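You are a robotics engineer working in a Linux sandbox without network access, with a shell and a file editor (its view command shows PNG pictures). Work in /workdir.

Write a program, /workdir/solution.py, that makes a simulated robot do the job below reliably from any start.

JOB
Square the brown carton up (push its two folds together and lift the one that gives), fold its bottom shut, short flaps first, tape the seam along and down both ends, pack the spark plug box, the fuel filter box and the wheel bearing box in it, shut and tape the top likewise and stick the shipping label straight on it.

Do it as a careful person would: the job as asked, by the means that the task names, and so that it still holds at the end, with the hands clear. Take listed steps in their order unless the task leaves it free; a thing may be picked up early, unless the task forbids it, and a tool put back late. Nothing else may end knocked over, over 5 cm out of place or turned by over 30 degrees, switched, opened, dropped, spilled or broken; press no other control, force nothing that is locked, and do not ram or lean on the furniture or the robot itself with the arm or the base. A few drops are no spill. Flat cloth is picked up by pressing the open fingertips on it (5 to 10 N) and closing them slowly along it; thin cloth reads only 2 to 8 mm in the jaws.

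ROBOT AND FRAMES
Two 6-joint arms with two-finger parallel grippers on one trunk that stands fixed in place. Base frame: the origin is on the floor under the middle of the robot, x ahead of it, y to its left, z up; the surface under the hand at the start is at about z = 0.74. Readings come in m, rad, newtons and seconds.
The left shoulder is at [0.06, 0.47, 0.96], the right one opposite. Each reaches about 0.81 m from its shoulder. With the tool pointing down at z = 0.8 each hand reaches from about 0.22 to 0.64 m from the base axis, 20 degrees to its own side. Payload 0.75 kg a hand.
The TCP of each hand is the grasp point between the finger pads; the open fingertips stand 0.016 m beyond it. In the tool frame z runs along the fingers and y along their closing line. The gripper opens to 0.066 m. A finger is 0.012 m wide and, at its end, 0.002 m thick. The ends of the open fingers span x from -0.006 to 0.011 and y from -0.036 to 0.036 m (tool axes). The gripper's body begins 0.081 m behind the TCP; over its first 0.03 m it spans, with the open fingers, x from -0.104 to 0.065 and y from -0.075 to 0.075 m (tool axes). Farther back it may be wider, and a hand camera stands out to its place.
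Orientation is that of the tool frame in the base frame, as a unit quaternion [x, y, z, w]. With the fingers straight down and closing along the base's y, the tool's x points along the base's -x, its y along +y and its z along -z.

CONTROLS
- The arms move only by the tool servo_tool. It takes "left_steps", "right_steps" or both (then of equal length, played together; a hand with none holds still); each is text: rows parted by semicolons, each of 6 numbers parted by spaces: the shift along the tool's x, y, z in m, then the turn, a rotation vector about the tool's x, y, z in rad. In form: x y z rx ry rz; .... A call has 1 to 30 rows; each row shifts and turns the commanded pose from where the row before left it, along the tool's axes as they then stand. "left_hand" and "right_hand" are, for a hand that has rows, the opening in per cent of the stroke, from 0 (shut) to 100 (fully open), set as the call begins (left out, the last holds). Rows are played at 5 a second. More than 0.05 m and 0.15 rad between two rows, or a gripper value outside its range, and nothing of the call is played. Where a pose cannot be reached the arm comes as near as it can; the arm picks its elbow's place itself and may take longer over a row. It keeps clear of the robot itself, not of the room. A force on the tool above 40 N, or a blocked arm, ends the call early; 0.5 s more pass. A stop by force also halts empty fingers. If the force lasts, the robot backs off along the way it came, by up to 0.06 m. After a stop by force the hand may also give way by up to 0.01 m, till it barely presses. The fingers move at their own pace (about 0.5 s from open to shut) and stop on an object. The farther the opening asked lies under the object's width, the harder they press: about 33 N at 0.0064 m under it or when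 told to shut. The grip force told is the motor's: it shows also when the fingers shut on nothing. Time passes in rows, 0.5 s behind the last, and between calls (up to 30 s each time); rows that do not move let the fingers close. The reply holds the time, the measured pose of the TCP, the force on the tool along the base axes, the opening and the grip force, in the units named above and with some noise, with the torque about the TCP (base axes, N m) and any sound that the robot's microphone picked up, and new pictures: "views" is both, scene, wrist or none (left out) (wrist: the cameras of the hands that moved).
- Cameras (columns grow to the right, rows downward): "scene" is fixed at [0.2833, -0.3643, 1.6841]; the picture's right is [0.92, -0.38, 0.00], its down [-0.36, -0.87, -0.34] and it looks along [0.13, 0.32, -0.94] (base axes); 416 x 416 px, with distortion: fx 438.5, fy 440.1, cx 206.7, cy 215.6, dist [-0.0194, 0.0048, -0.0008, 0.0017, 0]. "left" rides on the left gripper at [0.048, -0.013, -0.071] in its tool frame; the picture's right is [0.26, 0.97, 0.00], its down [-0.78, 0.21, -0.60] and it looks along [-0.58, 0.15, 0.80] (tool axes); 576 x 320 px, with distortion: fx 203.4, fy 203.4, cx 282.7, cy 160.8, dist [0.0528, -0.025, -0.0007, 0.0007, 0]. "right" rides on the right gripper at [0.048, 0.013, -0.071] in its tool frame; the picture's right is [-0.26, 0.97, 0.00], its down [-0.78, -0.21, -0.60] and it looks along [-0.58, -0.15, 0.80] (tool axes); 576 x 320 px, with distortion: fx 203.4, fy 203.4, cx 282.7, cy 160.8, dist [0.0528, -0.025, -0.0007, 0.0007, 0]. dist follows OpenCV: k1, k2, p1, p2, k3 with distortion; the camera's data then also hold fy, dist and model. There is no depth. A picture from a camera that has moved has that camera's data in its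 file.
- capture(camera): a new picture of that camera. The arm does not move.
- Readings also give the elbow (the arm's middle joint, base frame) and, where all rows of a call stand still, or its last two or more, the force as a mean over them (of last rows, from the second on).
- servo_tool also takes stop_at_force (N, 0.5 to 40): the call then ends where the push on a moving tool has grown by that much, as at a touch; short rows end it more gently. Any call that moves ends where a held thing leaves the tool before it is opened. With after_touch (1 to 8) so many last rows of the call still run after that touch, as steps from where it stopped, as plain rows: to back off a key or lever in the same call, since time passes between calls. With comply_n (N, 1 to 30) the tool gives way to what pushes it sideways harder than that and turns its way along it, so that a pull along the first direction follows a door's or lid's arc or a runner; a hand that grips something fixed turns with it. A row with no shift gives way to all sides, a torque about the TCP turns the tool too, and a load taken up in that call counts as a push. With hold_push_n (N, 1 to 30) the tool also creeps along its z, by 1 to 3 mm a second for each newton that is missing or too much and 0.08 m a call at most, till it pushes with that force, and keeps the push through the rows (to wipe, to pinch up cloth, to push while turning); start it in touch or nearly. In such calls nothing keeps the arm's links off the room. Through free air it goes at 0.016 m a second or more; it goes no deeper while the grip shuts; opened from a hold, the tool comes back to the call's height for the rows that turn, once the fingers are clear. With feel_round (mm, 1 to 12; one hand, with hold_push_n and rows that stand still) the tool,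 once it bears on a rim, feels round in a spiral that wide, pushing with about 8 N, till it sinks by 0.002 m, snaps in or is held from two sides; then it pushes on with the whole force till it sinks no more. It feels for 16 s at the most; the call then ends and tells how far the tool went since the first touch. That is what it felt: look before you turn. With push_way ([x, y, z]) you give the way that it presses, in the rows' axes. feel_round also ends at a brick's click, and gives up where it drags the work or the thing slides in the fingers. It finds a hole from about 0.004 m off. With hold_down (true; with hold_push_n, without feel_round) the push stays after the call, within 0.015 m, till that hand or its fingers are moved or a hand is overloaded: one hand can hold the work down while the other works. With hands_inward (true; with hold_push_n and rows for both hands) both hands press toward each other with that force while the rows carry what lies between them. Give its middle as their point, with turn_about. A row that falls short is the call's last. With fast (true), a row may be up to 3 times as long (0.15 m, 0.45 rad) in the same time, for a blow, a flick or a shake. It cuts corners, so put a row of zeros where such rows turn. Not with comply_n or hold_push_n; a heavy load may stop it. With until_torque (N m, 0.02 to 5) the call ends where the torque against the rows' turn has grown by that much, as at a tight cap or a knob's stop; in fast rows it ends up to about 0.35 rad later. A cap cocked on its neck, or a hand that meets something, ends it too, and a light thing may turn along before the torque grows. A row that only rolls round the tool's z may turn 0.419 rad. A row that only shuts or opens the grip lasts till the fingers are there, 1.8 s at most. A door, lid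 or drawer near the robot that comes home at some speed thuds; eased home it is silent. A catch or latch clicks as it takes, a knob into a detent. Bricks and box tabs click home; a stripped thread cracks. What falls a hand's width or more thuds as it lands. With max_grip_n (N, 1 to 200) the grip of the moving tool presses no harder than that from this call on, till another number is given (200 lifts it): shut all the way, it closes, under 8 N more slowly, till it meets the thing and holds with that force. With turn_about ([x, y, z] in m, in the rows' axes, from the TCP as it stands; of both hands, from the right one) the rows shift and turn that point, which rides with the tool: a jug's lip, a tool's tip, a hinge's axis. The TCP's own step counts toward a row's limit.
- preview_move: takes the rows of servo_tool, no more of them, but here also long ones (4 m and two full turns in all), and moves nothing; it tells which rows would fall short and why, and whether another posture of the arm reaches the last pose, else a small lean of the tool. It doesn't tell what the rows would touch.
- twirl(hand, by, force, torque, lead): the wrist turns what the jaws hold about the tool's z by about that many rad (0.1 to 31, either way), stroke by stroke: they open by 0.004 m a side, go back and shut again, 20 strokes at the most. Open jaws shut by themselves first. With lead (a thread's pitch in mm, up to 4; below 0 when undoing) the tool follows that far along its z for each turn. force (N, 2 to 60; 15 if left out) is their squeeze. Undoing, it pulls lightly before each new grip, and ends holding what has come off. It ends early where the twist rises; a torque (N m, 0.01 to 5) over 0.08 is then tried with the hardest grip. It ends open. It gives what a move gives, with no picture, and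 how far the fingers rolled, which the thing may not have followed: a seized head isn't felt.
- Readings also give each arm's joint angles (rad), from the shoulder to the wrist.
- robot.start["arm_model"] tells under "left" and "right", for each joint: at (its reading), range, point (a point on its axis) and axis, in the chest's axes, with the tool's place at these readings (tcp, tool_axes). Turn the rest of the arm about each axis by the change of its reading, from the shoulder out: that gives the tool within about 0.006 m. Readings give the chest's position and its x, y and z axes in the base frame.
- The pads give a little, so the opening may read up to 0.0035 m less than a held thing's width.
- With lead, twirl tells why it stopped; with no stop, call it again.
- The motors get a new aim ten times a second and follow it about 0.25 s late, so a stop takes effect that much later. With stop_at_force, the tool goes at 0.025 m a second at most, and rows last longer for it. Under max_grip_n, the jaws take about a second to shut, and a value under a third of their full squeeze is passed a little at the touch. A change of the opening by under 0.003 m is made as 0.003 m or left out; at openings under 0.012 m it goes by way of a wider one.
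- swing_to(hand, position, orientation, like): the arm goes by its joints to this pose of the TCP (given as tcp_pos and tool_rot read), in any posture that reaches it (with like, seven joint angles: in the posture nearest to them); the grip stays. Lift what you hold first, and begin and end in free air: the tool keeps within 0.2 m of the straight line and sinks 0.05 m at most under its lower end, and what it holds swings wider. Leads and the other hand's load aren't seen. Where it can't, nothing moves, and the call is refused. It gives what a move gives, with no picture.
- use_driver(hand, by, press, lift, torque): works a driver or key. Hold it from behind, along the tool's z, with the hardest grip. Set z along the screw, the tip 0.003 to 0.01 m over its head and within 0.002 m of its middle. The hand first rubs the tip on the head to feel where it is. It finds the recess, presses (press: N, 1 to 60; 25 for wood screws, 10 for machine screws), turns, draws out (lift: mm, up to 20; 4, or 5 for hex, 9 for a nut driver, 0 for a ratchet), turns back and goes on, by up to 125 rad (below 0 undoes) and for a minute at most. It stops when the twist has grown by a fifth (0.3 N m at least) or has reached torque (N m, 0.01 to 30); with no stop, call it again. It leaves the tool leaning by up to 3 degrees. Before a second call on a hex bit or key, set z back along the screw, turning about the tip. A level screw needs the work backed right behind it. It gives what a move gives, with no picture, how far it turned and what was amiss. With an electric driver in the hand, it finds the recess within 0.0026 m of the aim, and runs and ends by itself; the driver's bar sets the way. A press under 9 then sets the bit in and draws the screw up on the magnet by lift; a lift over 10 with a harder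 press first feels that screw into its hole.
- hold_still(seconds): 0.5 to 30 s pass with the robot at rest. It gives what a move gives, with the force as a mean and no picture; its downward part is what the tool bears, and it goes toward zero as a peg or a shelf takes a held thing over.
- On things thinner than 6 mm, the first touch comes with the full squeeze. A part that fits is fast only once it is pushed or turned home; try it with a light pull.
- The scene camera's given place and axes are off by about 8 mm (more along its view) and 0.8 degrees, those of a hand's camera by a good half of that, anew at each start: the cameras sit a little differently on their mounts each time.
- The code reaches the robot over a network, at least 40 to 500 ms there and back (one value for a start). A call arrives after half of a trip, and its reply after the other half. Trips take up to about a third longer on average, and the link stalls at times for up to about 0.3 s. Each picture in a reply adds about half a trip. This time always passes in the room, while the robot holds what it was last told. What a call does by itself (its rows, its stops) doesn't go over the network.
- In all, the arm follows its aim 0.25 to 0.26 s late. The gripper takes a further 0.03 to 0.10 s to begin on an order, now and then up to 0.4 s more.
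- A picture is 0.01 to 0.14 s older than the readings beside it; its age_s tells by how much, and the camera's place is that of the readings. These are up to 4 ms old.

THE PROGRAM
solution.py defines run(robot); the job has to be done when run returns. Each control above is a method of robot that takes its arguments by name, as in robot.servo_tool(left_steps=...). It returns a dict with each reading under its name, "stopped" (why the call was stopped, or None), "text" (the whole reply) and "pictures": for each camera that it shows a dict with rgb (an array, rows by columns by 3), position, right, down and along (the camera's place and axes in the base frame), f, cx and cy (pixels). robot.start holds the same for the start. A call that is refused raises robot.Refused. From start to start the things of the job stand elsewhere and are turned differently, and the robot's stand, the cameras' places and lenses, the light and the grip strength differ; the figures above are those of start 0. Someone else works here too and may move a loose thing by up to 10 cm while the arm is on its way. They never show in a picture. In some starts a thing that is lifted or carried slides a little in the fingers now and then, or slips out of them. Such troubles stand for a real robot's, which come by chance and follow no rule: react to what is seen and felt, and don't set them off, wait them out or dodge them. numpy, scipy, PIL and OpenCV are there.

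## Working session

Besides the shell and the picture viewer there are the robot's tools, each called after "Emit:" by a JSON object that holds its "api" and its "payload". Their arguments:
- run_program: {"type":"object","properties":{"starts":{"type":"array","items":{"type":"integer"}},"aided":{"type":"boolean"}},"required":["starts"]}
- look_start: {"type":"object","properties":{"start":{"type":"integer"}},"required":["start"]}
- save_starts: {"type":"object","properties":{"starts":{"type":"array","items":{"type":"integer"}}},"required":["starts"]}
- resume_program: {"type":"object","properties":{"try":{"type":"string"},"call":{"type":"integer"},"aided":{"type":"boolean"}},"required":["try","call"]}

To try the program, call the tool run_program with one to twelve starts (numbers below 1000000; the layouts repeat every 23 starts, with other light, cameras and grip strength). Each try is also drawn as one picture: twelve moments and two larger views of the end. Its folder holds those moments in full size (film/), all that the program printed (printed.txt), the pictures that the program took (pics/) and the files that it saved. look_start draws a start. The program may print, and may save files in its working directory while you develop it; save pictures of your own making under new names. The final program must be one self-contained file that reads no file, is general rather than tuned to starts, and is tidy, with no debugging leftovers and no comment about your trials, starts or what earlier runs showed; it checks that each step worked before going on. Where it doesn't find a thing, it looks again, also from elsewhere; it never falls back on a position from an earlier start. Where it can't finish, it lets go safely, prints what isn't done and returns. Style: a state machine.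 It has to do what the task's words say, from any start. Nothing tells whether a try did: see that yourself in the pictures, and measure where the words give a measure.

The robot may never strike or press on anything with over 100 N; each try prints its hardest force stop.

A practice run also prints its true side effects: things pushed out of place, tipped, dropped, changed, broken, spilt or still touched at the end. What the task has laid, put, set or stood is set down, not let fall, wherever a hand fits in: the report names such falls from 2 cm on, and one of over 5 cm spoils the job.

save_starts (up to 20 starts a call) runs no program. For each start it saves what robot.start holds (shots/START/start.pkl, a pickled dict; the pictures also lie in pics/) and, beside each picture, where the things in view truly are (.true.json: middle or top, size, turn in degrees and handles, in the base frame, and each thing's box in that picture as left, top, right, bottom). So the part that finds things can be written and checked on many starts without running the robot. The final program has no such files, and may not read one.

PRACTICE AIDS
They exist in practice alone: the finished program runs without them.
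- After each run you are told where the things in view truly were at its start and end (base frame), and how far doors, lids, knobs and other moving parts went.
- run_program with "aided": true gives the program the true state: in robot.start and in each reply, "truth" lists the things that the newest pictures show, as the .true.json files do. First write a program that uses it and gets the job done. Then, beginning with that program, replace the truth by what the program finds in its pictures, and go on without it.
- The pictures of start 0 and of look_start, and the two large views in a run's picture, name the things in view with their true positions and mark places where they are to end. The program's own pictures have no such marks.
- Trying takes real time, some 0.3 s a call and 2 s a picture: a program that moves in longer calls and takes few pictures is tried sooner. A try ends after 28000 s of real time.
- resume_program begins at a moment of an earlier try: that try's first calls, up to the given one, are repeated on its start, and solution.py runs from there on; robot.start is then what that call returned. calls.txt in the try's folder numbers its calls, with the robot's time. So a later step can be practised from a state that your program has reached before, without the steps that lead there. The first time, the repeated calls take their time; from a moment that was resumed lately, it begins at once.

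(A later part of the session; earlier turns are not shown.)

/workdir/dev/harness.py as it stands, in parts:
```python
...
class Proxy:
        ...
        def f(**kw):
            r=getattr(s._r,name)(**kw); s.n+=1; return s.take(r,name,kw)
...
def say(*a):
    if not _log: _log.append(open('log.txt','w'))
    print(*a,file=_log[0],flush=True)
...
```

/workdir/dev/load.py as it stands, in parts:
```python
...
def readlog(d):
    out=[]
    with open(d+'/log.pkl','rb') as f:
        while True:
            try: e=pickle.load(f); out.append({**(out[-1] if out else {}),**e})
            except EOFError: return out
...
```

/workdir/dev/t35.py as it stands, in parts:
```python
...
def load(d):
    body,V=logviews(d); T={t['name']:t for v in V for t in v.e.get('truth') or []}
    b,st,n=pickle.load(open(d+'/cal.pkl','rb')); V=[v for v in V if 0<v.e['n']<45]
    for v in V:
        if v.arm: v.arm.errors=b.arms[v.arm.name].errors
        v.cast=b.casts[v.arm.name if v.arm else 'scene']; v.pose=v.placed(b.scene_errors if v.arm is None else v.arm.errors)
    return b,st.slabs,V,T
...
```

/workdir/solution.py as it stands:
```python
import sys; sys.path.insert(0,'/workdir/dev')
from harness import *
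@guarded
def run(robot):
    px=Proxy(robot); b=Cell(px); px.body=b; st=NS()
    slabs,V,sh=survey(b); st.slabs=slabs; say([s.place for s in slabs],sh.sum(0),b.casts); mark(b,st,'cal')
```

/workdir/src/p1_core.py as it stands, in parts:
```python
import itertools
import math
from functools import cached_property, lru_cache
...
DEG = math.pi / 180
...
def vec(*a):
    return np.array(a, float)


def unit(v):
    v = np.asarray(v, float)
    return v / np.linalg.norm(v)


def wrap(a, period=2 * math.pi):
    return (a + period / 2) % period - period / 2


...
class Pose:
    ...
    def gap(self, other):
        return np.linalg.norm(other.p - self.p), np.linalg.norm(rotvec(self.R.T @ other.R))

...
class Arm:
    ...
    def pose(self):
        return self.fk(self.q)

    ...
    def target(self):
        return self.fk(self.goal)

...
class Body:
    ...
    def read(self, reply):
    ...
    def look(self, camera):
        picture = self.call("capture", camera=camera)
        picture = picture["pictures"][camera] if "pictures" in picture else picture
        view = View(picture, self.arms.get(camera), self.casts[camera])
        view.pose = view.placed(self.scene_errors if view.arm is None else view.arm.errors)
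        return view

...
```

```bash
cd /workdir && cat -n src/p8_job.py; cat dev/harness.py dev/load.py dev/dryjob.py dev/e40.py dev/use.sh dev/lg.sh
```

```text
     1	
     2	
     3	# ---------------------------------------------------------------- taping
     4	
     5	GUN_VIA = gun_over(flat(0.52, 0.34, 20 * DEG), 0, 0.92, -35)   # where the gun hangs between its board and the carton
     6	WALL, TOP, LEG = END + SHEET + ROLLER, LID + ROLLER, 0.01      # the roller's middle on an end, on top, at the tape's ends
     7	
     8	
     9	class Taper(Folder):
    10	    """The states that use the tape gun. The right hand holds the long flaps down meanwhile."""
    11	
    12	    gun = gun_place = None
    13	
    14	    def fetch_gun(self):
    15	        """Takes the gun by its handle and rolls it up on the rim of its roll, where the fingers can bear it."""
    16	        gun, left = self.gun, self.left
    17	        self.find(gun, [left], swing=math.pi)
    18	        self.approach(gun, lambda: {left: grasping(gun.pose).back(0.07)}, -1, left_hand=70)
    19	        self.move({left: grasping(gun.pose)}, speed=0.05)
    20	        self.settle(left)
    21	        self.grip(left, 0)
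    22	        self.pause(0.5)
    23	        if not 0.016 < left.width < 0.028:
    24	            raise Trouble("the handle of the tape gun is not in the fingers")
    25	        self.gun_place = gun.pose
    26	        self.move({left: [rolled(gun.pose, angle, 0.001) @ GUN_GRIP for angle in range(15, 86, 10)]},
    27	                  speed=0.06, spin=0.4, push={left: 1.5 * Z})
    28	        self.take(left, gun, GUN_GRIP.inv())
    29	        left.load, left.probe = (GUN_MASS, gun.hold @ GUN_CENTRE), gun.hold.p
    30	        self.move({left: rolled(gun.pose, 85, 0.1) @ gun.hold.inv()}, speed=0.06, push={left: 0 * Z})
    31	        return "tape"
    32	
    33	    def roll(self, *stations, speed=0.035):
    34	        """Leads the roller through stations: place along the seam, height, lean, and push forward and upward."""
    35	        self.follow([self.left], lambda _, *station: taping(self.gun.hold, self.carton.pose, *station), stations,
    36	                    speed=speed, spin=0.35)
    37	
    38	    def tape(self):
    39	        """Lays one strip up the near end, along the seam and down the far end, and cuts it."""
    40	        K, left, right = self.carton.pose, self.left, self.right
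    41	        way = (GUN_VIA, gun_over(flat(0.36, 0.2, 25 * DEG), 0, K.p[2] + 0.14, -35), gun_over(K, -0.14, 0.12, -38))
    42	        self.move({left: [pose @ self.gun.hold.inv() for pose in way]})
    43	        self.roll((-WALL - 0.012, LEG, -40), speed=0.06)
    44	        self.settle(left)
    45	        self.heard = []
    46	        self.roll((-WALL, LEG, -40), (-WALL, LEG, -40, 5), speed=0.015)
    47	        self.roll((-WALL, LEG + 0.005, -40, 5, 1), (-WALL, 0.05, -40, 5, 1))
    48	        if "rip" not in self.heard:
    49	            raise Trouble("the tape did not stick to the near end")
    50	        self.roll((-WALL, 0.062, -38, 2, 1), (-0.123, 0.074, -32, 0, 1), (-0.106, 0.072, -18, 0.5, 0), speed=0.025)
    51	        self.roll((-0.106, TOP, -15), (-0.106, TOP, -15, 0, -11), speed=0.015)
    52	        self.roll((-0.1, TOP, -15, 1, -11), (-0.088, TOP, -15, 1, -11))
    53	        self.press({right: 0 * Z})
    54	        self.move({right: [right.target.back(0.05).shifted(0.02 * Z), holding_side(K).back(0.04)]})
    55	        self.move({right: holding_side(K)}, speed=0.04)
    56	        self.press({right: -20 * Z})
    57	        self.roll((0, TOP, -8, 1, -10), (0.06, TOP, 0, 1, -9), (0.104, TOP, 20, 1, -6))
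    58	        self.roll((0.125, 0.064, 25, 1, 0), (0.1335, 0.052, 35, 0, -1), (0.1335, 0.044, 55, 0, -1), (0.13, 0.038, 72, 0, -0.5),
    59	                  (WALL, 0.038, 72), (WALL, 0.038, 72, -7.5, 0), speed=0.02)
    60	        self.roll((WALL, 0.033, 72, -7.5, -1), (WALL, LEG, 72, -7.5, -1), speed=0.02)
    61	        for lean in range(50, 13, -6):
    62	            self.roll((WALL, LEG, lean, -3, -0.5))
    63	            if "snap" in self.heard:
    64	                break
    65	        self.roll((WALL + 0.025, LEG + 0.003, lean + 5))
    66	        self.roll((0.17, 0.09, 35), speed=0.1)
    67	        return "return_gun"
    68	
    69	    def return_gun(self):
    70	        """Lays the gun down where it lay, and takes the right hand off the carton."""
    71	        gun, left, right = self.gun, self.left, self.right
    72	        tool = gun.hold.inv()
    73	        self.move({left: [pose @ tool for pose in (GUN_VIA, rolled(self.gun_place, 85, 0.1), rolled(self.gun_place, 85, 0.015))]})
    74	        self.settle(left)
    75	        self.move({left: rolled(self.gun_place, 85) @ tool}, speed=0.03)
    76	        left.load = (0.4 * GUN_MASS, left.load[1])
    77	        self.move({left: [rolled(self.gun_place, angle) @ tool for angle in (75, 60, 45, 30, 20, 10)]}, speed=0.06, spin=0.4)
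    78	        self.leave(left, self.gun_place)
    79	        self.grip(left, 0.046)
    80	        self.move({left: left.target.back(0.1)}, speed=0.08)
    81	        self.press({right: 0 * Z})
    82	        self.move({right: right.target.back(0.04).shifted(0.03 * Z)})
    83	        return "check_seam"
    84	
    85	    def check_seam(self):
    86	        self.find(self.carton, self.both)
    87	        if self.flaps(LEFT, RIGHT).min() < 80:
    88	            raise Trouble("the tape does not hold the flaps")
    89	        return "lay_down" if self.end == "bottom" else "fetch_label"
    90	
    91	
    92	# ---------------------------------------------------------------- packing and labelling
    93	
    94	FLOOR = -0.0448
    95	# Size and colours of each box; its place in the carton; the lean of the fingers, and how far along the box they grip.
    96	SPARES = {"spark plug box": ((0.088, 0.026, 0.026), (RED, WHITE, UNCLEAR), (0.024, 0.014), 10, -0.01),
    97	          "fuel filter box": ((0.07, 0.036, 0.034), (GREEN, WHITE, UNCLEAR, MAT), (0.02, -0.026), 10, -0.004),
    98	          "wheel bearing box": ((0.048, 0.048, 0.024), (BLUE, WHITE, UNCLEAR), (-0.046, 0), 0, 0.008)}
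    99	LABEL_Y = -0.03
   100	
   101	
   102	class Job(Taper):
   103	    """The state machine."""
   104	
   105	    label = None
   106	
   107	    def take_stock(self):
   108	        """Calibrates the arms and cameras, and finds everything on the table."""
   109	        (blank, gun_board, spares), views, _ = survey(self)
   110	        self.blank, self.gun, self.label = make_flat_carton(blank.place), make_gun(), make_label()
   111	        self.boxes = [make_box(name, *spare[:2]) for name, spare in SPARES.items()]
   112	        leaflet = make_leaflet()
   113	        boards = [block("board", flat(*slab.place, TABLE), (*slab.size, 0.006)) for slab in (gun_board, spares)]
   114	        self.spares_board = boards[1]
   115	        self.things += [*boards, self.blank, block("tub", flat(0.7, -0.62, 0, TABLE), (0.5, 0.4, 0.11))]
   116	        wanted = [(leaflet, (0.68, 0), 0.12, 0.1), (self.gun, gun_board.place, 0.2, math.pi)]
   117	        wanted += [(thing, spares.place, 0.2, math.pi / 2) for thing in (self.label, *self.boxes)]
   118	        for thing, near, reach, swing in wanted:
   119	            thing.pose.p[:2] = near[:2]
   120	            showing = [view for view in views if view.shows(view.project(thing.pose.p + 0.03 * Z))[0]]
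   121	            if not self.spot(thing, showing, reach, swing):
   122	                self.find(thing, [self.left if near[1] > 0 else self.right], reach, swing)
   123	            self.things.append(thing)
   124	        label = self.label
   125	        if (label.pose.p[:2] - spares.place[:2]) @ label.pose.R[:2, 0] < 0:
   126	            label.pose = label.pose @ Pose(R=rz(math.pi))
   127	        self.feeder = block("feeder", label.pose @ Pose((0.026, 0, -0.0755)), (0.118, 0.12, 0.075))
   128	        self.things.append(self.feeder)
   129	        return "make_room"
   130	
   131	    def best_pinch(self, box):
   132	        """The tool's pose in the frame of a box that leaves the hand most room to pick it up."""
   133	        (length, width, height), _, _, lean, along = SPARES[box.name]
   134	        right, solids = self.right, self.obstacles(box, self.table)
   135	
   136	        def worth(pinch):
   137	            poses = [(box.pose @ pinch).shifted(up * Z) for up in (0, 0.03, 0.07)]
   138	            room = min(right.room(pose, 1) for pose in poses)
   139	            if room < 0.1:
   140	                return -1.0
   141	            postures = [right.ik(pose, 1) for pose in poses]
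   142	            gap = min(self.clearance(right, postures, solids, width + 0.02).min(), 0.012)
   143	            return gap + 0.004 * min(room, 0.4) - 0.001 * abs(postures[0][5])
   144	
   145	        headings = range(0, 360, 90 if length == width else 180)
   146	        return max((pinching(Pose(), height, heading, lean, along) for heading in headings), key=worth)
   147	
   148	    def pack(self):
   149	        """Sets the next box down on the carton's floor."""
   150	        if not self.boxes:
   151	            return "fold_short"
   152	        box, right, carton = self.boxes[0], self.right, self.carton
   153	        (_, width, height), _, (x, y), lean, along = SPARES[box.name]
   154	        self.find(box, [right], swing=math.pi / 2)
   155	        self.approach(box, lambda: {right: (box.pose @ self.best_pinch(box)).shifted(0.045 * Z)}, 1,
   156	                      right_hand=min(100, 100 * (width + 0.02) / STROKE))
   157	        pinch = self.best_pinch(box)
   158	        self.move({right: box.pose @ pinch}, speed=0.05)
   159	        self.settle(right)
   160	        self.grip(right, 0, 12)
   161	        self.pause(0.7)
   162	        if abs(right.width - width) > 0.006:
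   163	            raise Trouble(f"the {box.name} is not in the fingers")
   164	        self.take(right, box, pinching(Pose(), height, 0, lean, along).inv())
   165	        self.move({right: right.target.shifted(0.04 * Z)}, speed=0.05)
   166	        spot = carton.pose @ Pose((x, y, FLOOR + height / 2 + 0.002))
   167	        over = carton.pose @ Pose((x / 2 - 0.02, y / 2 - 0.01, 0.11 + height / 2))
   168	        tool = box.hold.inv()
   169	        self.travel({right: right.posture(over @ tool, 1)})
   170	        self.anchor(right)
   171	        self.move({right: [spot.shifted(up * Z) @ tool for up in (0.09, 0.02)]}, speed=0.07)
   172	        self.settle(right)
   173	        self.move({right: spot @ tool}, speed=0.03)
   174	        self.leave(right, spot)
   175	        self.grip(right, right.width + 0.009, 12)
   176	        self.move({right: [spot.shifted(0.09 * Z) @ tool, over @ tool]}, speed=0.08)
   177	        self.boxes.pop(0)
   178	        return "pack"
   179	
   180	    def fetch_label(self):
   181	        """Nips the end of the label that stands out from the feeder, and peels it off."""
   182	        label, right = self.label, self.right
   183	        self.find(label, [right])
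   184	        self.approach(label, lambda: {right: nipping(label.pose, -0.085, 0.004)}, -1, right_hand=40, max_grip_n=200)
   185	        F = label.pose
   186	        self.move({right: [nipping(F, -0.07, 0), nipping(F, -0.043, 0)]}, speed=0.04)
   187	        self.settle(right, within=0.001)
   188	        self.grip(right, 0)
   189	        self.pause(0.7)
   190	        self.move({right: [nipping(F, x, z) for x, z in ((-0.052, 0.008), (-0.08, 0.025), (-0.13, 0.06), (-0.16, 0.1))]},
   191	                  speed=0.03)
   192	        self.things.remove(label)
   193	        return "stick_label"
   194	
   195	    def stick_label(self):
   196	        """Lowers the label onto the top, free end first, and dabs it down with the left hand."""
   197	        K, left, right = self.carton.pose, self.left, self.right
   198	
   199	        def dab(x, y, up=0.0):
   200	            return K @ resting(vec(x, LABEL_Y + y, LID + 0.0005 + up), slant(-90, 35))
   201	
   202	        self.move({right: [nipping(K, -0.09, LID + 0.12, LABEL_Y - 0.05), nipping(K, -0.024, LID + 0.07, LABEL_Y)]})
   203	        self.settle(right)
   204	        self.move({right: [nipping(K, x, LID + z, LABEL_Y)
   205	                           for x, z in ((-0.024, 0.054), (-0.033, 0.04), (-0.039, 0.025), (-0.042, 0.01))]}, speed=0.025)
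   206	        self.travel({left: left.posture(dab(0.02, 0, 0.05), 1)}, left_hand=55)
   207	        self.anchor(left)
   208	        self.move({left: dab(0.02, 0, 0.012)})
   209	        self.move({left: dab(0.02, 0)}, speed=0.02)
   210	        self.press({left: -8 * Z})
   211	        self.grip(right, 0.008)
   212	        self.move({right: nipping(K, -0.062, LID + 0.008, LABEL_Y)}, speed=0.02)
   213	        self.move({right: nipping(K, -0.1, LID + 0.04, LABEL_Y)}, speed=0.04)
   214	        self.travel({right: REST})
   215	        for x, y in ((-0.03, 0), (-0.03, 0.024), (-0.03, -0.024), (0.03, -0.024), (0.03, 0.024)):
   216	            self.press({left: 0 * Z}, 2)
   217	            self.move({left: [left.target.shifted(0.015 * Z), dab(x, y, 0.015)]}, speed=0.06)
   218	            self.move({left: dab(x, y)}, speed=0.025)
   219	            self.press({left: -8 * Z})
   220	        self.press({left: 0 * Z}, 2)
   221	        self.move({left: left.target.shifted(0.05 * Z)})
   222	        self.label.pose = K @ Pose((0, LABEL_Y, LID + 0.0005))
   223	        self.find(self.label, self.both)
   224	        return "finish"
   225	
   226	    def finish(self):
   227	        self.travel({arm: REST for arm in self.both})
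from load import *
import traceback
class Proxy:
    def __init__(s,robot,n=0):
        s._r=robot; s.start=robot.start; s.Refused=robot.Refused; s.n=n; s.truth={}; s.t0=time.time(); s.clock=0; s.body=None; s.take(robot.start,'start',{})
    def take(s,r,name,kw):
        s.fresh={t['name']:t for t in r.get('truth') or []}; s.truth.update(s.fresh); s.clock=r.get('clock',s.clock); s.last=r
        e={k:v for k,v in r.items() if k!='pictures'}; e.update(call=name,kw=kw,n=s.n,wall=time.time()-s.t0,pics={})
        if s.body: e['arms']={h:dict(goal=a.goal.copy(),errors=a.errors.copy(),sent=a.sent.p.copy(),sentR=a.sent.R.copy(),push=a.push.copy()) for h,a in s.body.arms.items()}; e['scene_errors']=s.body.scene_errors
        for c,p in (r.get('pictures') or {}).items():
            e['pics'][c]={k:v for k,v in p.items() if k!='rgb'}; fn='p%04d_%s.png'%(s.n,c); e['pics'][c]['file']=fn
            cv2.imwrite(fn,p['rgb'][...,::-1])
        with open('log.pkl','ab') as f: pickle.dump(e,f)
        for line in r.get('text','').split('\n'):
            if not line.startswith(('clock','left','right','chest','pictures','truth','taken')) and line.strip(): say('  #%d %s'%(s.n,line[:200]))
        return r
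    def __getattr__(s,name):
        def f(**kw):
            r=getattr(s._r,name)(**kw); s.n+=1; return s.take(r,name,kw)
        return f
_log=[]
def say(*a):
    if not _log: _log.append(open('log.txt','w'))
    print(*a,file=_log[0],flush=True)
class NS: pass
def begin(robot,ck=None):
    if ck is None:
        px=Proxy(robot); body=Body(px); st=NS()
    else:
        body,st,n=pickle.load(open('/workdir/runs/'+ck+'.pkl','rb')); px=Proxy(robot,n); body.robot=px; body.read(robot.start)
    px.body=body; return body,st
def mark(body,st,name):
    px=body.robot; body.robot=None
    pickle.dump((body,st,px.n),open(name+'.pkl','wb')); body.robot=px; say('MARK',name,'call',px.n,'t',px.clock,'wall %.0f'%(time.time()-px.t0))
def rep(body,tag=''):
    px=body.robot; out=[]
    for a in body.arms.values():
        out.append('%s e%s F%s w%.0f'%(a.name[0],np.round((a.pose.p-a.target.p)*1000).astype(int).tolist(),np.round(a.force).astype(int).tolist(),a.width*1000))
    T=px.fresh; c=''
    for n,t in sorted(T.items()):
        if 'now' in t: w=n.split(); c+=' %s%s:%.0f'%(w[2][0].upper(),w[3][0],t['now'])
    if 'brown carton' in T: t=T['brown carton']; c+=' C%s y%.0f t%s'%(t['centre'],t['yaw'],t['tilt'])
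    say('%d %s'%(px.n,tag),*out,'|',c)
def snap(body,tag='',*cams):
    V=[body.look(c) for c in cams or ['scene']]; rep(body,tag); return V
def guarded(f):
    def run(robot):
        try: f(robot)
        except Exception: say(traceback.format_exc()[-900:])
    return run
def peek(b,arm,eye,tgt,low=0.80,keep=None,pitch=-0.3,go=True):
    """put the arm's camera at eye, looking at tgt (a little above the fingers)"""
    if not hasattr(arm,'seat'): arm.seat=b.look(arm.name).seat
    pts=np.vstack([HAND_BODY,finger_points(arm.width)]); best=[]
    for roll in np.arange(0,360,15)*DEG:
        T=Pose(eye,aim(vec(*tgt)-vec(*eye),vec(1,0.01,0.013))@rz(roll)@rx(pitch))@arm.seat.inv(); P=T@pts
        if P[:,2].min()>low and arm.room(T)>0.1 and (keep is None or keep(P)): best.append((abs(arm.ik(T)-arm.goal).max(),roll,T))
    if not best: say('no peek',eye); return None
    T=min(best,key=lambda x:x[0])[2]
    if go: b.sweep({arm:arm.ik(T)}); b.call('hold_still',seconds=0.5); return b.look(arm.name)
    return T
def cpose(b):
    """true pose of the carton from its walls: x from right wall to left wall, z along the tube (toward the top flaps)"""
    T=b.robot.fresh; g=lambda n:T.get('brown carton '+n)
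    return {n:vec(*t['centre']) for n in ('left wall','right wall','back wall') for t in [g(n)] if t},{n:vec(*t['axis']) for n in ('left wall','right wall','back wall') for t in [g(n)] if t}
import glob,pickle,json,time,os,sys
for _f in sorted(glob.glob('/workdir/src/p*.py')): exec(compile(open(_f).read(),_f,'exec'))
np.set_printoptions(precision=4,suppress=True,linewidth=170)
def readlog(d):
    out=[]
    with open(d+'/log.pkl','rb') as f:
        while True:
            try: e=pickle.load(f); out.append({**(out[-1] if out else {}),**e})
            except EOFError: return out
class Fake:
    class Refused(Exception): pass
    def __init__(s,start): s.start=start
def logviews(d,body=None):
    L=readlog(d); body=body or Body(Fake(L[0])); V=[]
    for e in L:
        body.read(e)
        if 'arms' in e:
            for h,a in e['arms'].items(): body.arms[h].errors=a['errors']
            body.scene_errors=e['scene_errors']
        for c,p in e['pics'].items():
            v=View({**p,'rgb':cv2.imread(d+'/'+p['file'])[...,::-1].copy()},body.arms.get(c),body.casts[c]); v.file=p['file']; v.e=e
            v.pose=v.placed(body.scene_errors if v.arm is None else v.arm.errors); V.append(v)
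    return body,V
"""python3 dev/dryjob.py starts... : kinematic dry run of the whole job with a collision audit"""
import sys; sys.path.insert(0,'/workdir/dev')
import load, traceback
from load import *
WD=pickle.load(open('/workdir/dev/worlds.pkl','rb'))
def line(): return [f.lineno for f in traceback.extract_stack() if 'p7' in f.filename or 'p8' in f.filename or 'p9' in f.filename][0]
class Robot:
    class Refused(Exception): pass
class Dry(Job):
    def call(s,control,**kw):
        s.t+=0.8+0.2*max([kw[k].count(';')+1 for k in kw if k.endswith('_steps')] or [0])+kw.get('seconds',0)
        for h,a in s.arms.items():
            a.q=a.goal.copy()
            if h+'_hand' in kw: a.width=kw[h+'_hand']*STROKE/100
        s.heard+=['rip']
        if s.state=='fetch_gun' and kw.get('left_hand')==0: s.left.width=0.022
        if s.state=='pack' and kw.get('right_hand')==0: s.right.width=SPARES[s.boxes[0].name][0][1]
        return {}
    def look(s,camera): s.pics+=1; s.t+=0.3
    def fit(s,*a,**k): return True
    def play(s,joints,push=None,**o):
        for a,Q in joints.items():
            w=o.get(a.name+'_hand'); 
            for t in s.things:
                if t.hold: continue
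                if t.name in ('carton','flat carton') and s.state in ('square','stand_up','lay_down','place','make_room') and not s.free: continue
                D=s.clearance(a,Q,t.solids); d=D.min(); k=(s.state+s.end[0],a.name[0],t.name+'*'*s.free)
                if d<s.audit.get(k,0.012): s.audit[k]=d; s.where[k]=(Q[D.argmin()].copy(),a.width,line())
            r=min(min(*(q-a.LIMITS[:,0]),*(a.LIMITS[:,1]-q)) for q in Q); k=(s.state+s.end[0],a.name[0],'room')
            if r/DEG/1000<s.audit.get(k,0.008): s.audit[k]=r/DEG/1000
        d=s.apart(joints).min(); k=(s.state+s.end[0],'','apart')
        if d<s.audit.get(k,0.02): s.audit[k]=d; s.where[k]=(0,0,line())
        Job.play(s,joints,push,**o)
    def sweep(s,*a,**k): s.free=1; Job.sweep(s,*a,**k); s.free=0
def world(n):
    b,st,_=pickle.load(open('/workdir/runs/077_start%d/cal.pkl'%n,'rb')); e=readlog('/workdir/runs/077_start%d'%n)[-1]; r=Robot(); r.start=e
    j=Dry(r); j.t=j.pics=j.free=0; j.audit={}; j.where={}; w=WD[n]
    for h,a in j.arms.items(): a.errors=b.arms[h].errors; a.seat=b.arms[h].seat; a.q=REST.copy(); j.reset(a)
    load.survey=lambda body:(st.slabs,[],0)
    def spot(t,*a):
        t.pose=Pose(*w[{'spark plug box':'red','fuel filter box':'green','wheel bearing box':'blue'}.get(t.name,t.name)]); return True
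    j.spot=spot; return j
def dry(n):
    j=world(n); j.state='take_stock'; t0=time.time(); seq=[]
    try:
        while j.state and len(seq)<40:
            seq.append(j.state); j.state=getattr(j,j.state)()
    except Trouble as e: print(n,'TROUBLE',j.state,j.end,e,[l.strip() for l in traceback.format_exc().splitlines() if 'p7' in l or 'p8' in l][-1][-40:])
    return j,seq,time.time()-t0
if __name__=='__main__':
    A={}
    for n in map(int,sys.argv[1:]):
        j,seq,t=dry(n); print('%d: t%.0f p%d d%d'%(n,j.t,j.pics,seq.count('make_room')-1),end='; ')
        for k,d in j.audit.items():
            if d<A.get(k,(1,))[0]: A[k]=(d,'%d%s'%(n,'@%d'%j.where[k][2] if k in j.where else ''))
    o={}
    for (s,a,t),(d,n) in A.items(): o.setdefault(s,[]).append('%s:%s %.0f(%s)'%(a,t[:7],d*1000,n))
    for s in o: print(s,'; '.join(o[s]))
from harness import *
@guarded
def run(robot):
    px=Proxy(robot); b=Cell(px); px.body=b; st=NS()
    slabs,V,sh=survey(b); st.slabs=slabs; say([s.place for s in slabs],sh.sum(0),b.casts); mark(b,st,'cal')
#!/bin/bash
printf "import sys; sys.path.insert(0,'/workdir/dev')\n" > /workdir/solution.py; cat /workdir/dev/$1.py >> /workdir/solution.py; date
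#!/bin/bash
# show the log of the newest run (or $1)
d=${1:-$(ls -d /workdir/runs/* | tail -1)}; cut -c1-${2:-190} $d/log.txt | sed -E 's/ [BFLR][bt]:-?0\b//g; s/ w(66|0)\b//g'
```

```bash
cd /workdir && cat > src/p9_machine.py <<'EOF'


# ---------------------------------------------------------------- the machine

class Machine(Job):
    """Runs the states, and decides where to go on when one of them fails."""

    TRIES = 3

    def __init__(self, robot):
        super().__init__(robot)
        self.state = "take_stock"
        self.failures = Counter()

    def step(self):
        self.attempt = self.failures[self.state, self.end]
        self.state = getattr(self, self.state)()

    def work(self):
        while self.state:
            self.step()


def run(robot):
    Machine(robot).work()
EOF
sed -i 's/^import math$/import math\nfrom collections import Counter/' src/p1_core.py
cat > dev/devjob.py <<'EOF'
"""Dev(Machine): logs, checkpoints per state (ck_<n>_<state>.pkl), resumes by clock+joints."""
from harness import *
import load
def mm(v): return np.round(np.asarray(v)*1000).astype(int).tolist()
def dg(v): return np.round(np.asarray(v)/DEG).astype(int).tolist()
def true_carton(T):
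    g=lambda n:T.get(('brown carton '+n).strip())
    W={n:vec(*g(n)['centre']) for n in ('','back wall','left wall','right wall') if g(n)}
    if len(W)<4: return 'walls %d'%len(W)
    c=np.mean(list(W.values()),0); x=W['left wall']-W['right wall']; y=W['']-W['back wall']
    s=math.asin(np.clip(unit(x)@unit(y),-1,1))/DEG
    fl=' '.join('%s%s%.0f'%(w[2][0].upper(),w[3][0],t['now']) for n,t in sorted(T.items()) for w in [n.split()] if n.endswith('flap') and abs(t['now'])>3)
    if abs(unit(x)[2])<0.5: h=wrap(math.atan2(x[1],x[0]),math.pi)/DEG
    else: h=wrap(math.atan2(y[1],y[0])-math.pi/2,math.pi)/DEG
    return 'TRUE %s h%.1f s%.1f %s'%(mm(c),h,s,fl)
class Dev(Machine):
    STOP=None; RECOVER=False; QUIET=False
    def fit(s,thing,views,spread=None,axes=np.eye(3)):
        before=thing.pose; got=[]; real=load.refine
        def spy(*a,**k): r=real(*a,**k); got.append(r); got.append((thing.pose,thing.shape)); return r
        load.refine=spy
        try: ok=super().fit(thing,views,spread,axes)
        finally: load.refine=real
        if s.state!='take_stock' or not ok:
            (sh,n),(P,S)=got[:2]; d,a=before.gap(P); T=s.robot.fresh; t=''
            if thing.name=='carton': t='%s %s'%(dg(S[:5]),true_carton(T))
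            else:
                nm={'flat carton':'brown carton','tape gun':'red tape gun','label':'shipping label'}.get(thing.name,thing.name)
                tt=[v for k,v in T.items() if k.endswith(nm)]
                if tt: t='TRUE %s y%.0f'%(mm(tt[0]['centre']),tt[0]['yaw'])
            say(' %d fit %s %s v%d %.2f/%d d%.0f,%.1f %s h%.1f %s'%(s.robot.n,thing.name[:6],'ok' if ok else 'NO',len(views),sh,n,d*1000,a/DEG,mm(P.p),math.atan2(-P.R[0,1],P.R[1,1])/DEG,t))
        return ok
    def expect(s,arms,within,trouble):
        if 'held up' not in trouble or max(a.miss for a in arms)>0.006:
            say(' %d exp %s: %s'%(s.robot.n,trouble[:22],' '.join('%s%s F%s'%(a.name[0],mm(a.pose.p-a.target.p),np.round(a.force).astype(int).tolist()) for a in arms)))
        super().expect(arms,within,trouble)
    def checkpoint(s,name=None):
        px=s.robot; s.robot=None; e=px.last
        key=(round(e['clock'],2),tuple(np.round(s.left.q,3)),tuple(np.round(s.right.q,3)))
        fn='ck_%03d_%s.pkl'%(px.n,name or s.state); pickle.dump((s,px.n),open(fn,'wb')); s.robot=px
        with open('/workdir/dev/ck_index.txt','a') as f: f.write(json.dumps([key[0],key[1]+key[2],os.path.basename(os.getcwd()),fn,px.n])+'\n')
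    def step(s):
        if s.STOP and s.STOP(s): say('STOP before',s.state,s.end,'call',s.robot.n,'t%.0f'%s.robot.clock); s.state=None; return
        if s.robot.n: s.checkpoint()
        say('== %s %s call %d t%.0f'%(s.state,s.end,s.robot.n,s.robot.clock))
        super().step()
    def recover(s,trouble):
        say('TROUBLE',s.state,s.end,'call',s.robot.n,trouble,[l.strip().split('/')[-1] for l in traceback.format_exc().splitlines() if '/src/p' in l][1:4])
        if not s.RECOVER:
            for c in ('scene','left','right'): s.look(c)
            say(true_carton(s.robot.fresh)); s.state=None; return
        super().recover(trouble)
def start(robot,cls=Dev):
    e=robot.start
    if e['clock']<0.5:
        px=Proxy(robot); j=cls(px); px.body=j; return j
    best=None
    for line in open('/workdir/dev/ck_index.txt'):
        t,q,d,fn,n=json.loads(line)
        qq=np.r_[np.delete(e['left_joint angles'],2),np.delete(e['right_joint angles'],2)] if 'left_joint angles' in e else np.array(q)
        miss=abs(t-e['clock'])+100*abs(qq-q).max()
        if best is None or miss<=best[0]: best=(miss,d,fn)
    j,n=pickle.load(open('/workdir/runs/%s/%s'%best[1:],'rb')); j.__class__=cls
    px=Proxy(robot,n); j.robot=px; px.body=j; j.read(e); say('RESUMED',best); return j
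def go(robot,stop=None,recover=False,cls=Dev):
    try:
        j=start(robot,cls); cls.STOP=staticmethod(stop) if stop else None; cls.RECOVER=recover
        j.work(); say('END t%.0f wall %.0f calls %d'%(j.robot.clock,time.time()-j.robot.t0,j.robot.n))
    except Exception: say(traceback.format_exc()[-1200:])
EOF
python3 - <<'EOF'
import re
p='/workdir/src/p9_machine.py'; s=open(p).read()
s=s.replace("""        self.state = getattr(self, self.state)()
""","""        try:
            self.state = getattr(self, self.state)()
        except Trouble as trouble:
            self.recover(trouble)

    def recover(self, trouble):
        self.state = None
""")
open(p,'w').write(s)
EOF
cat > dev/f1.py <<'EOF'
from devjob import *
def run(robot): go(robot, lambda s: s.state=='fetch_gun')
EOF
dev/use.sh f1; ls runs | tail -3; cat runs/077_start0/calls.txt | tail -3; python3 -c "
import sys; sys.path.insert(0,'dev')
from load import *
L=readlog('runs/077_start0'); print(L[-1].keys()); print(L[-3]['text'][:900])"
```

```text
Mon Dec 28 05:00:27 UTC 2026
077_start7
077_start8
077_start9
42 54.0 s capture
43 54.3 s capture
44 57.6 s servo_tool
dict_keys(['stopped', 'text', 'clock', 'left_tcp_pos', 'left_tool_rot', 'left_ft_force', 'left_wrist_torque', 'left_grip_width', 'left_gripper_force', 'left_joint angles', 'left_elbow', 'right_tcp_pos', 'right_tool_rot', 'right_ft_force', 'right_wrist_torque', 'right_grip_width', 'right_gripper_force', 'right_joint angles', 'right_elbow', 'chest position', 'chest axes', 'truth', 'arm_model', 'call', 'kw', 'n', 'wall', 'pics', 'arms', 'scene_errors', 'taken', "left joints allow a turn about the tool's z of", "right joints allow a turn about the tool's z of", 'left_mean force', 'right_mean force'])
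taken
```

```bash
cd /workdir && python3 - <<'EOF'
p='/workdir/dev/devjob.py'; s=open(p).read()
s=s.replace("open('/workdir/dev/ck_index.txt','a') as f: f.write(json.dumps([key[0],key[1]+key[2],os.path.basename(os.getcwd()),fn,px.n])","open('ck_index.txt','a') as f: f.write(json.dumps([key[0],key[1]+key[2],fn,px.n])")
s=s.replace("""    for line in open('/workdir/dev/ck_index.txt'):
        t,q,d,fn,n=json.loads(line)
""","""    for d,line in [(f.split('/')[-2],l) for f in sorted(glob.glob('/workdir/runs/*/ck_index.txt')) for l in open(f)]:
        t,q,fn,n=json.loads(line)
""")
open(p,'w').write(s)
EOF
cat > dev/lg.sh <<'EOF'
#!/bin/bash
# dev/lg.sh RUN [grep pattern] [tail n]: logs of all starts of a run (default newest)
r=${1:-$(ls -d /workdir/runs/* | tail -1 | xargs basename | cut -d_ -f1)}
for d in $(ls -d /workdir/runs/${r}* | sort -V); do echo "--- $(basename $d)"; grep -E "${2:-.}" $d/log.txt | tail -${3:-1000} | cut -c1-${W:-200} | sed -E 's/, /,/g'; done
EOF
```

```text
(no output)
```

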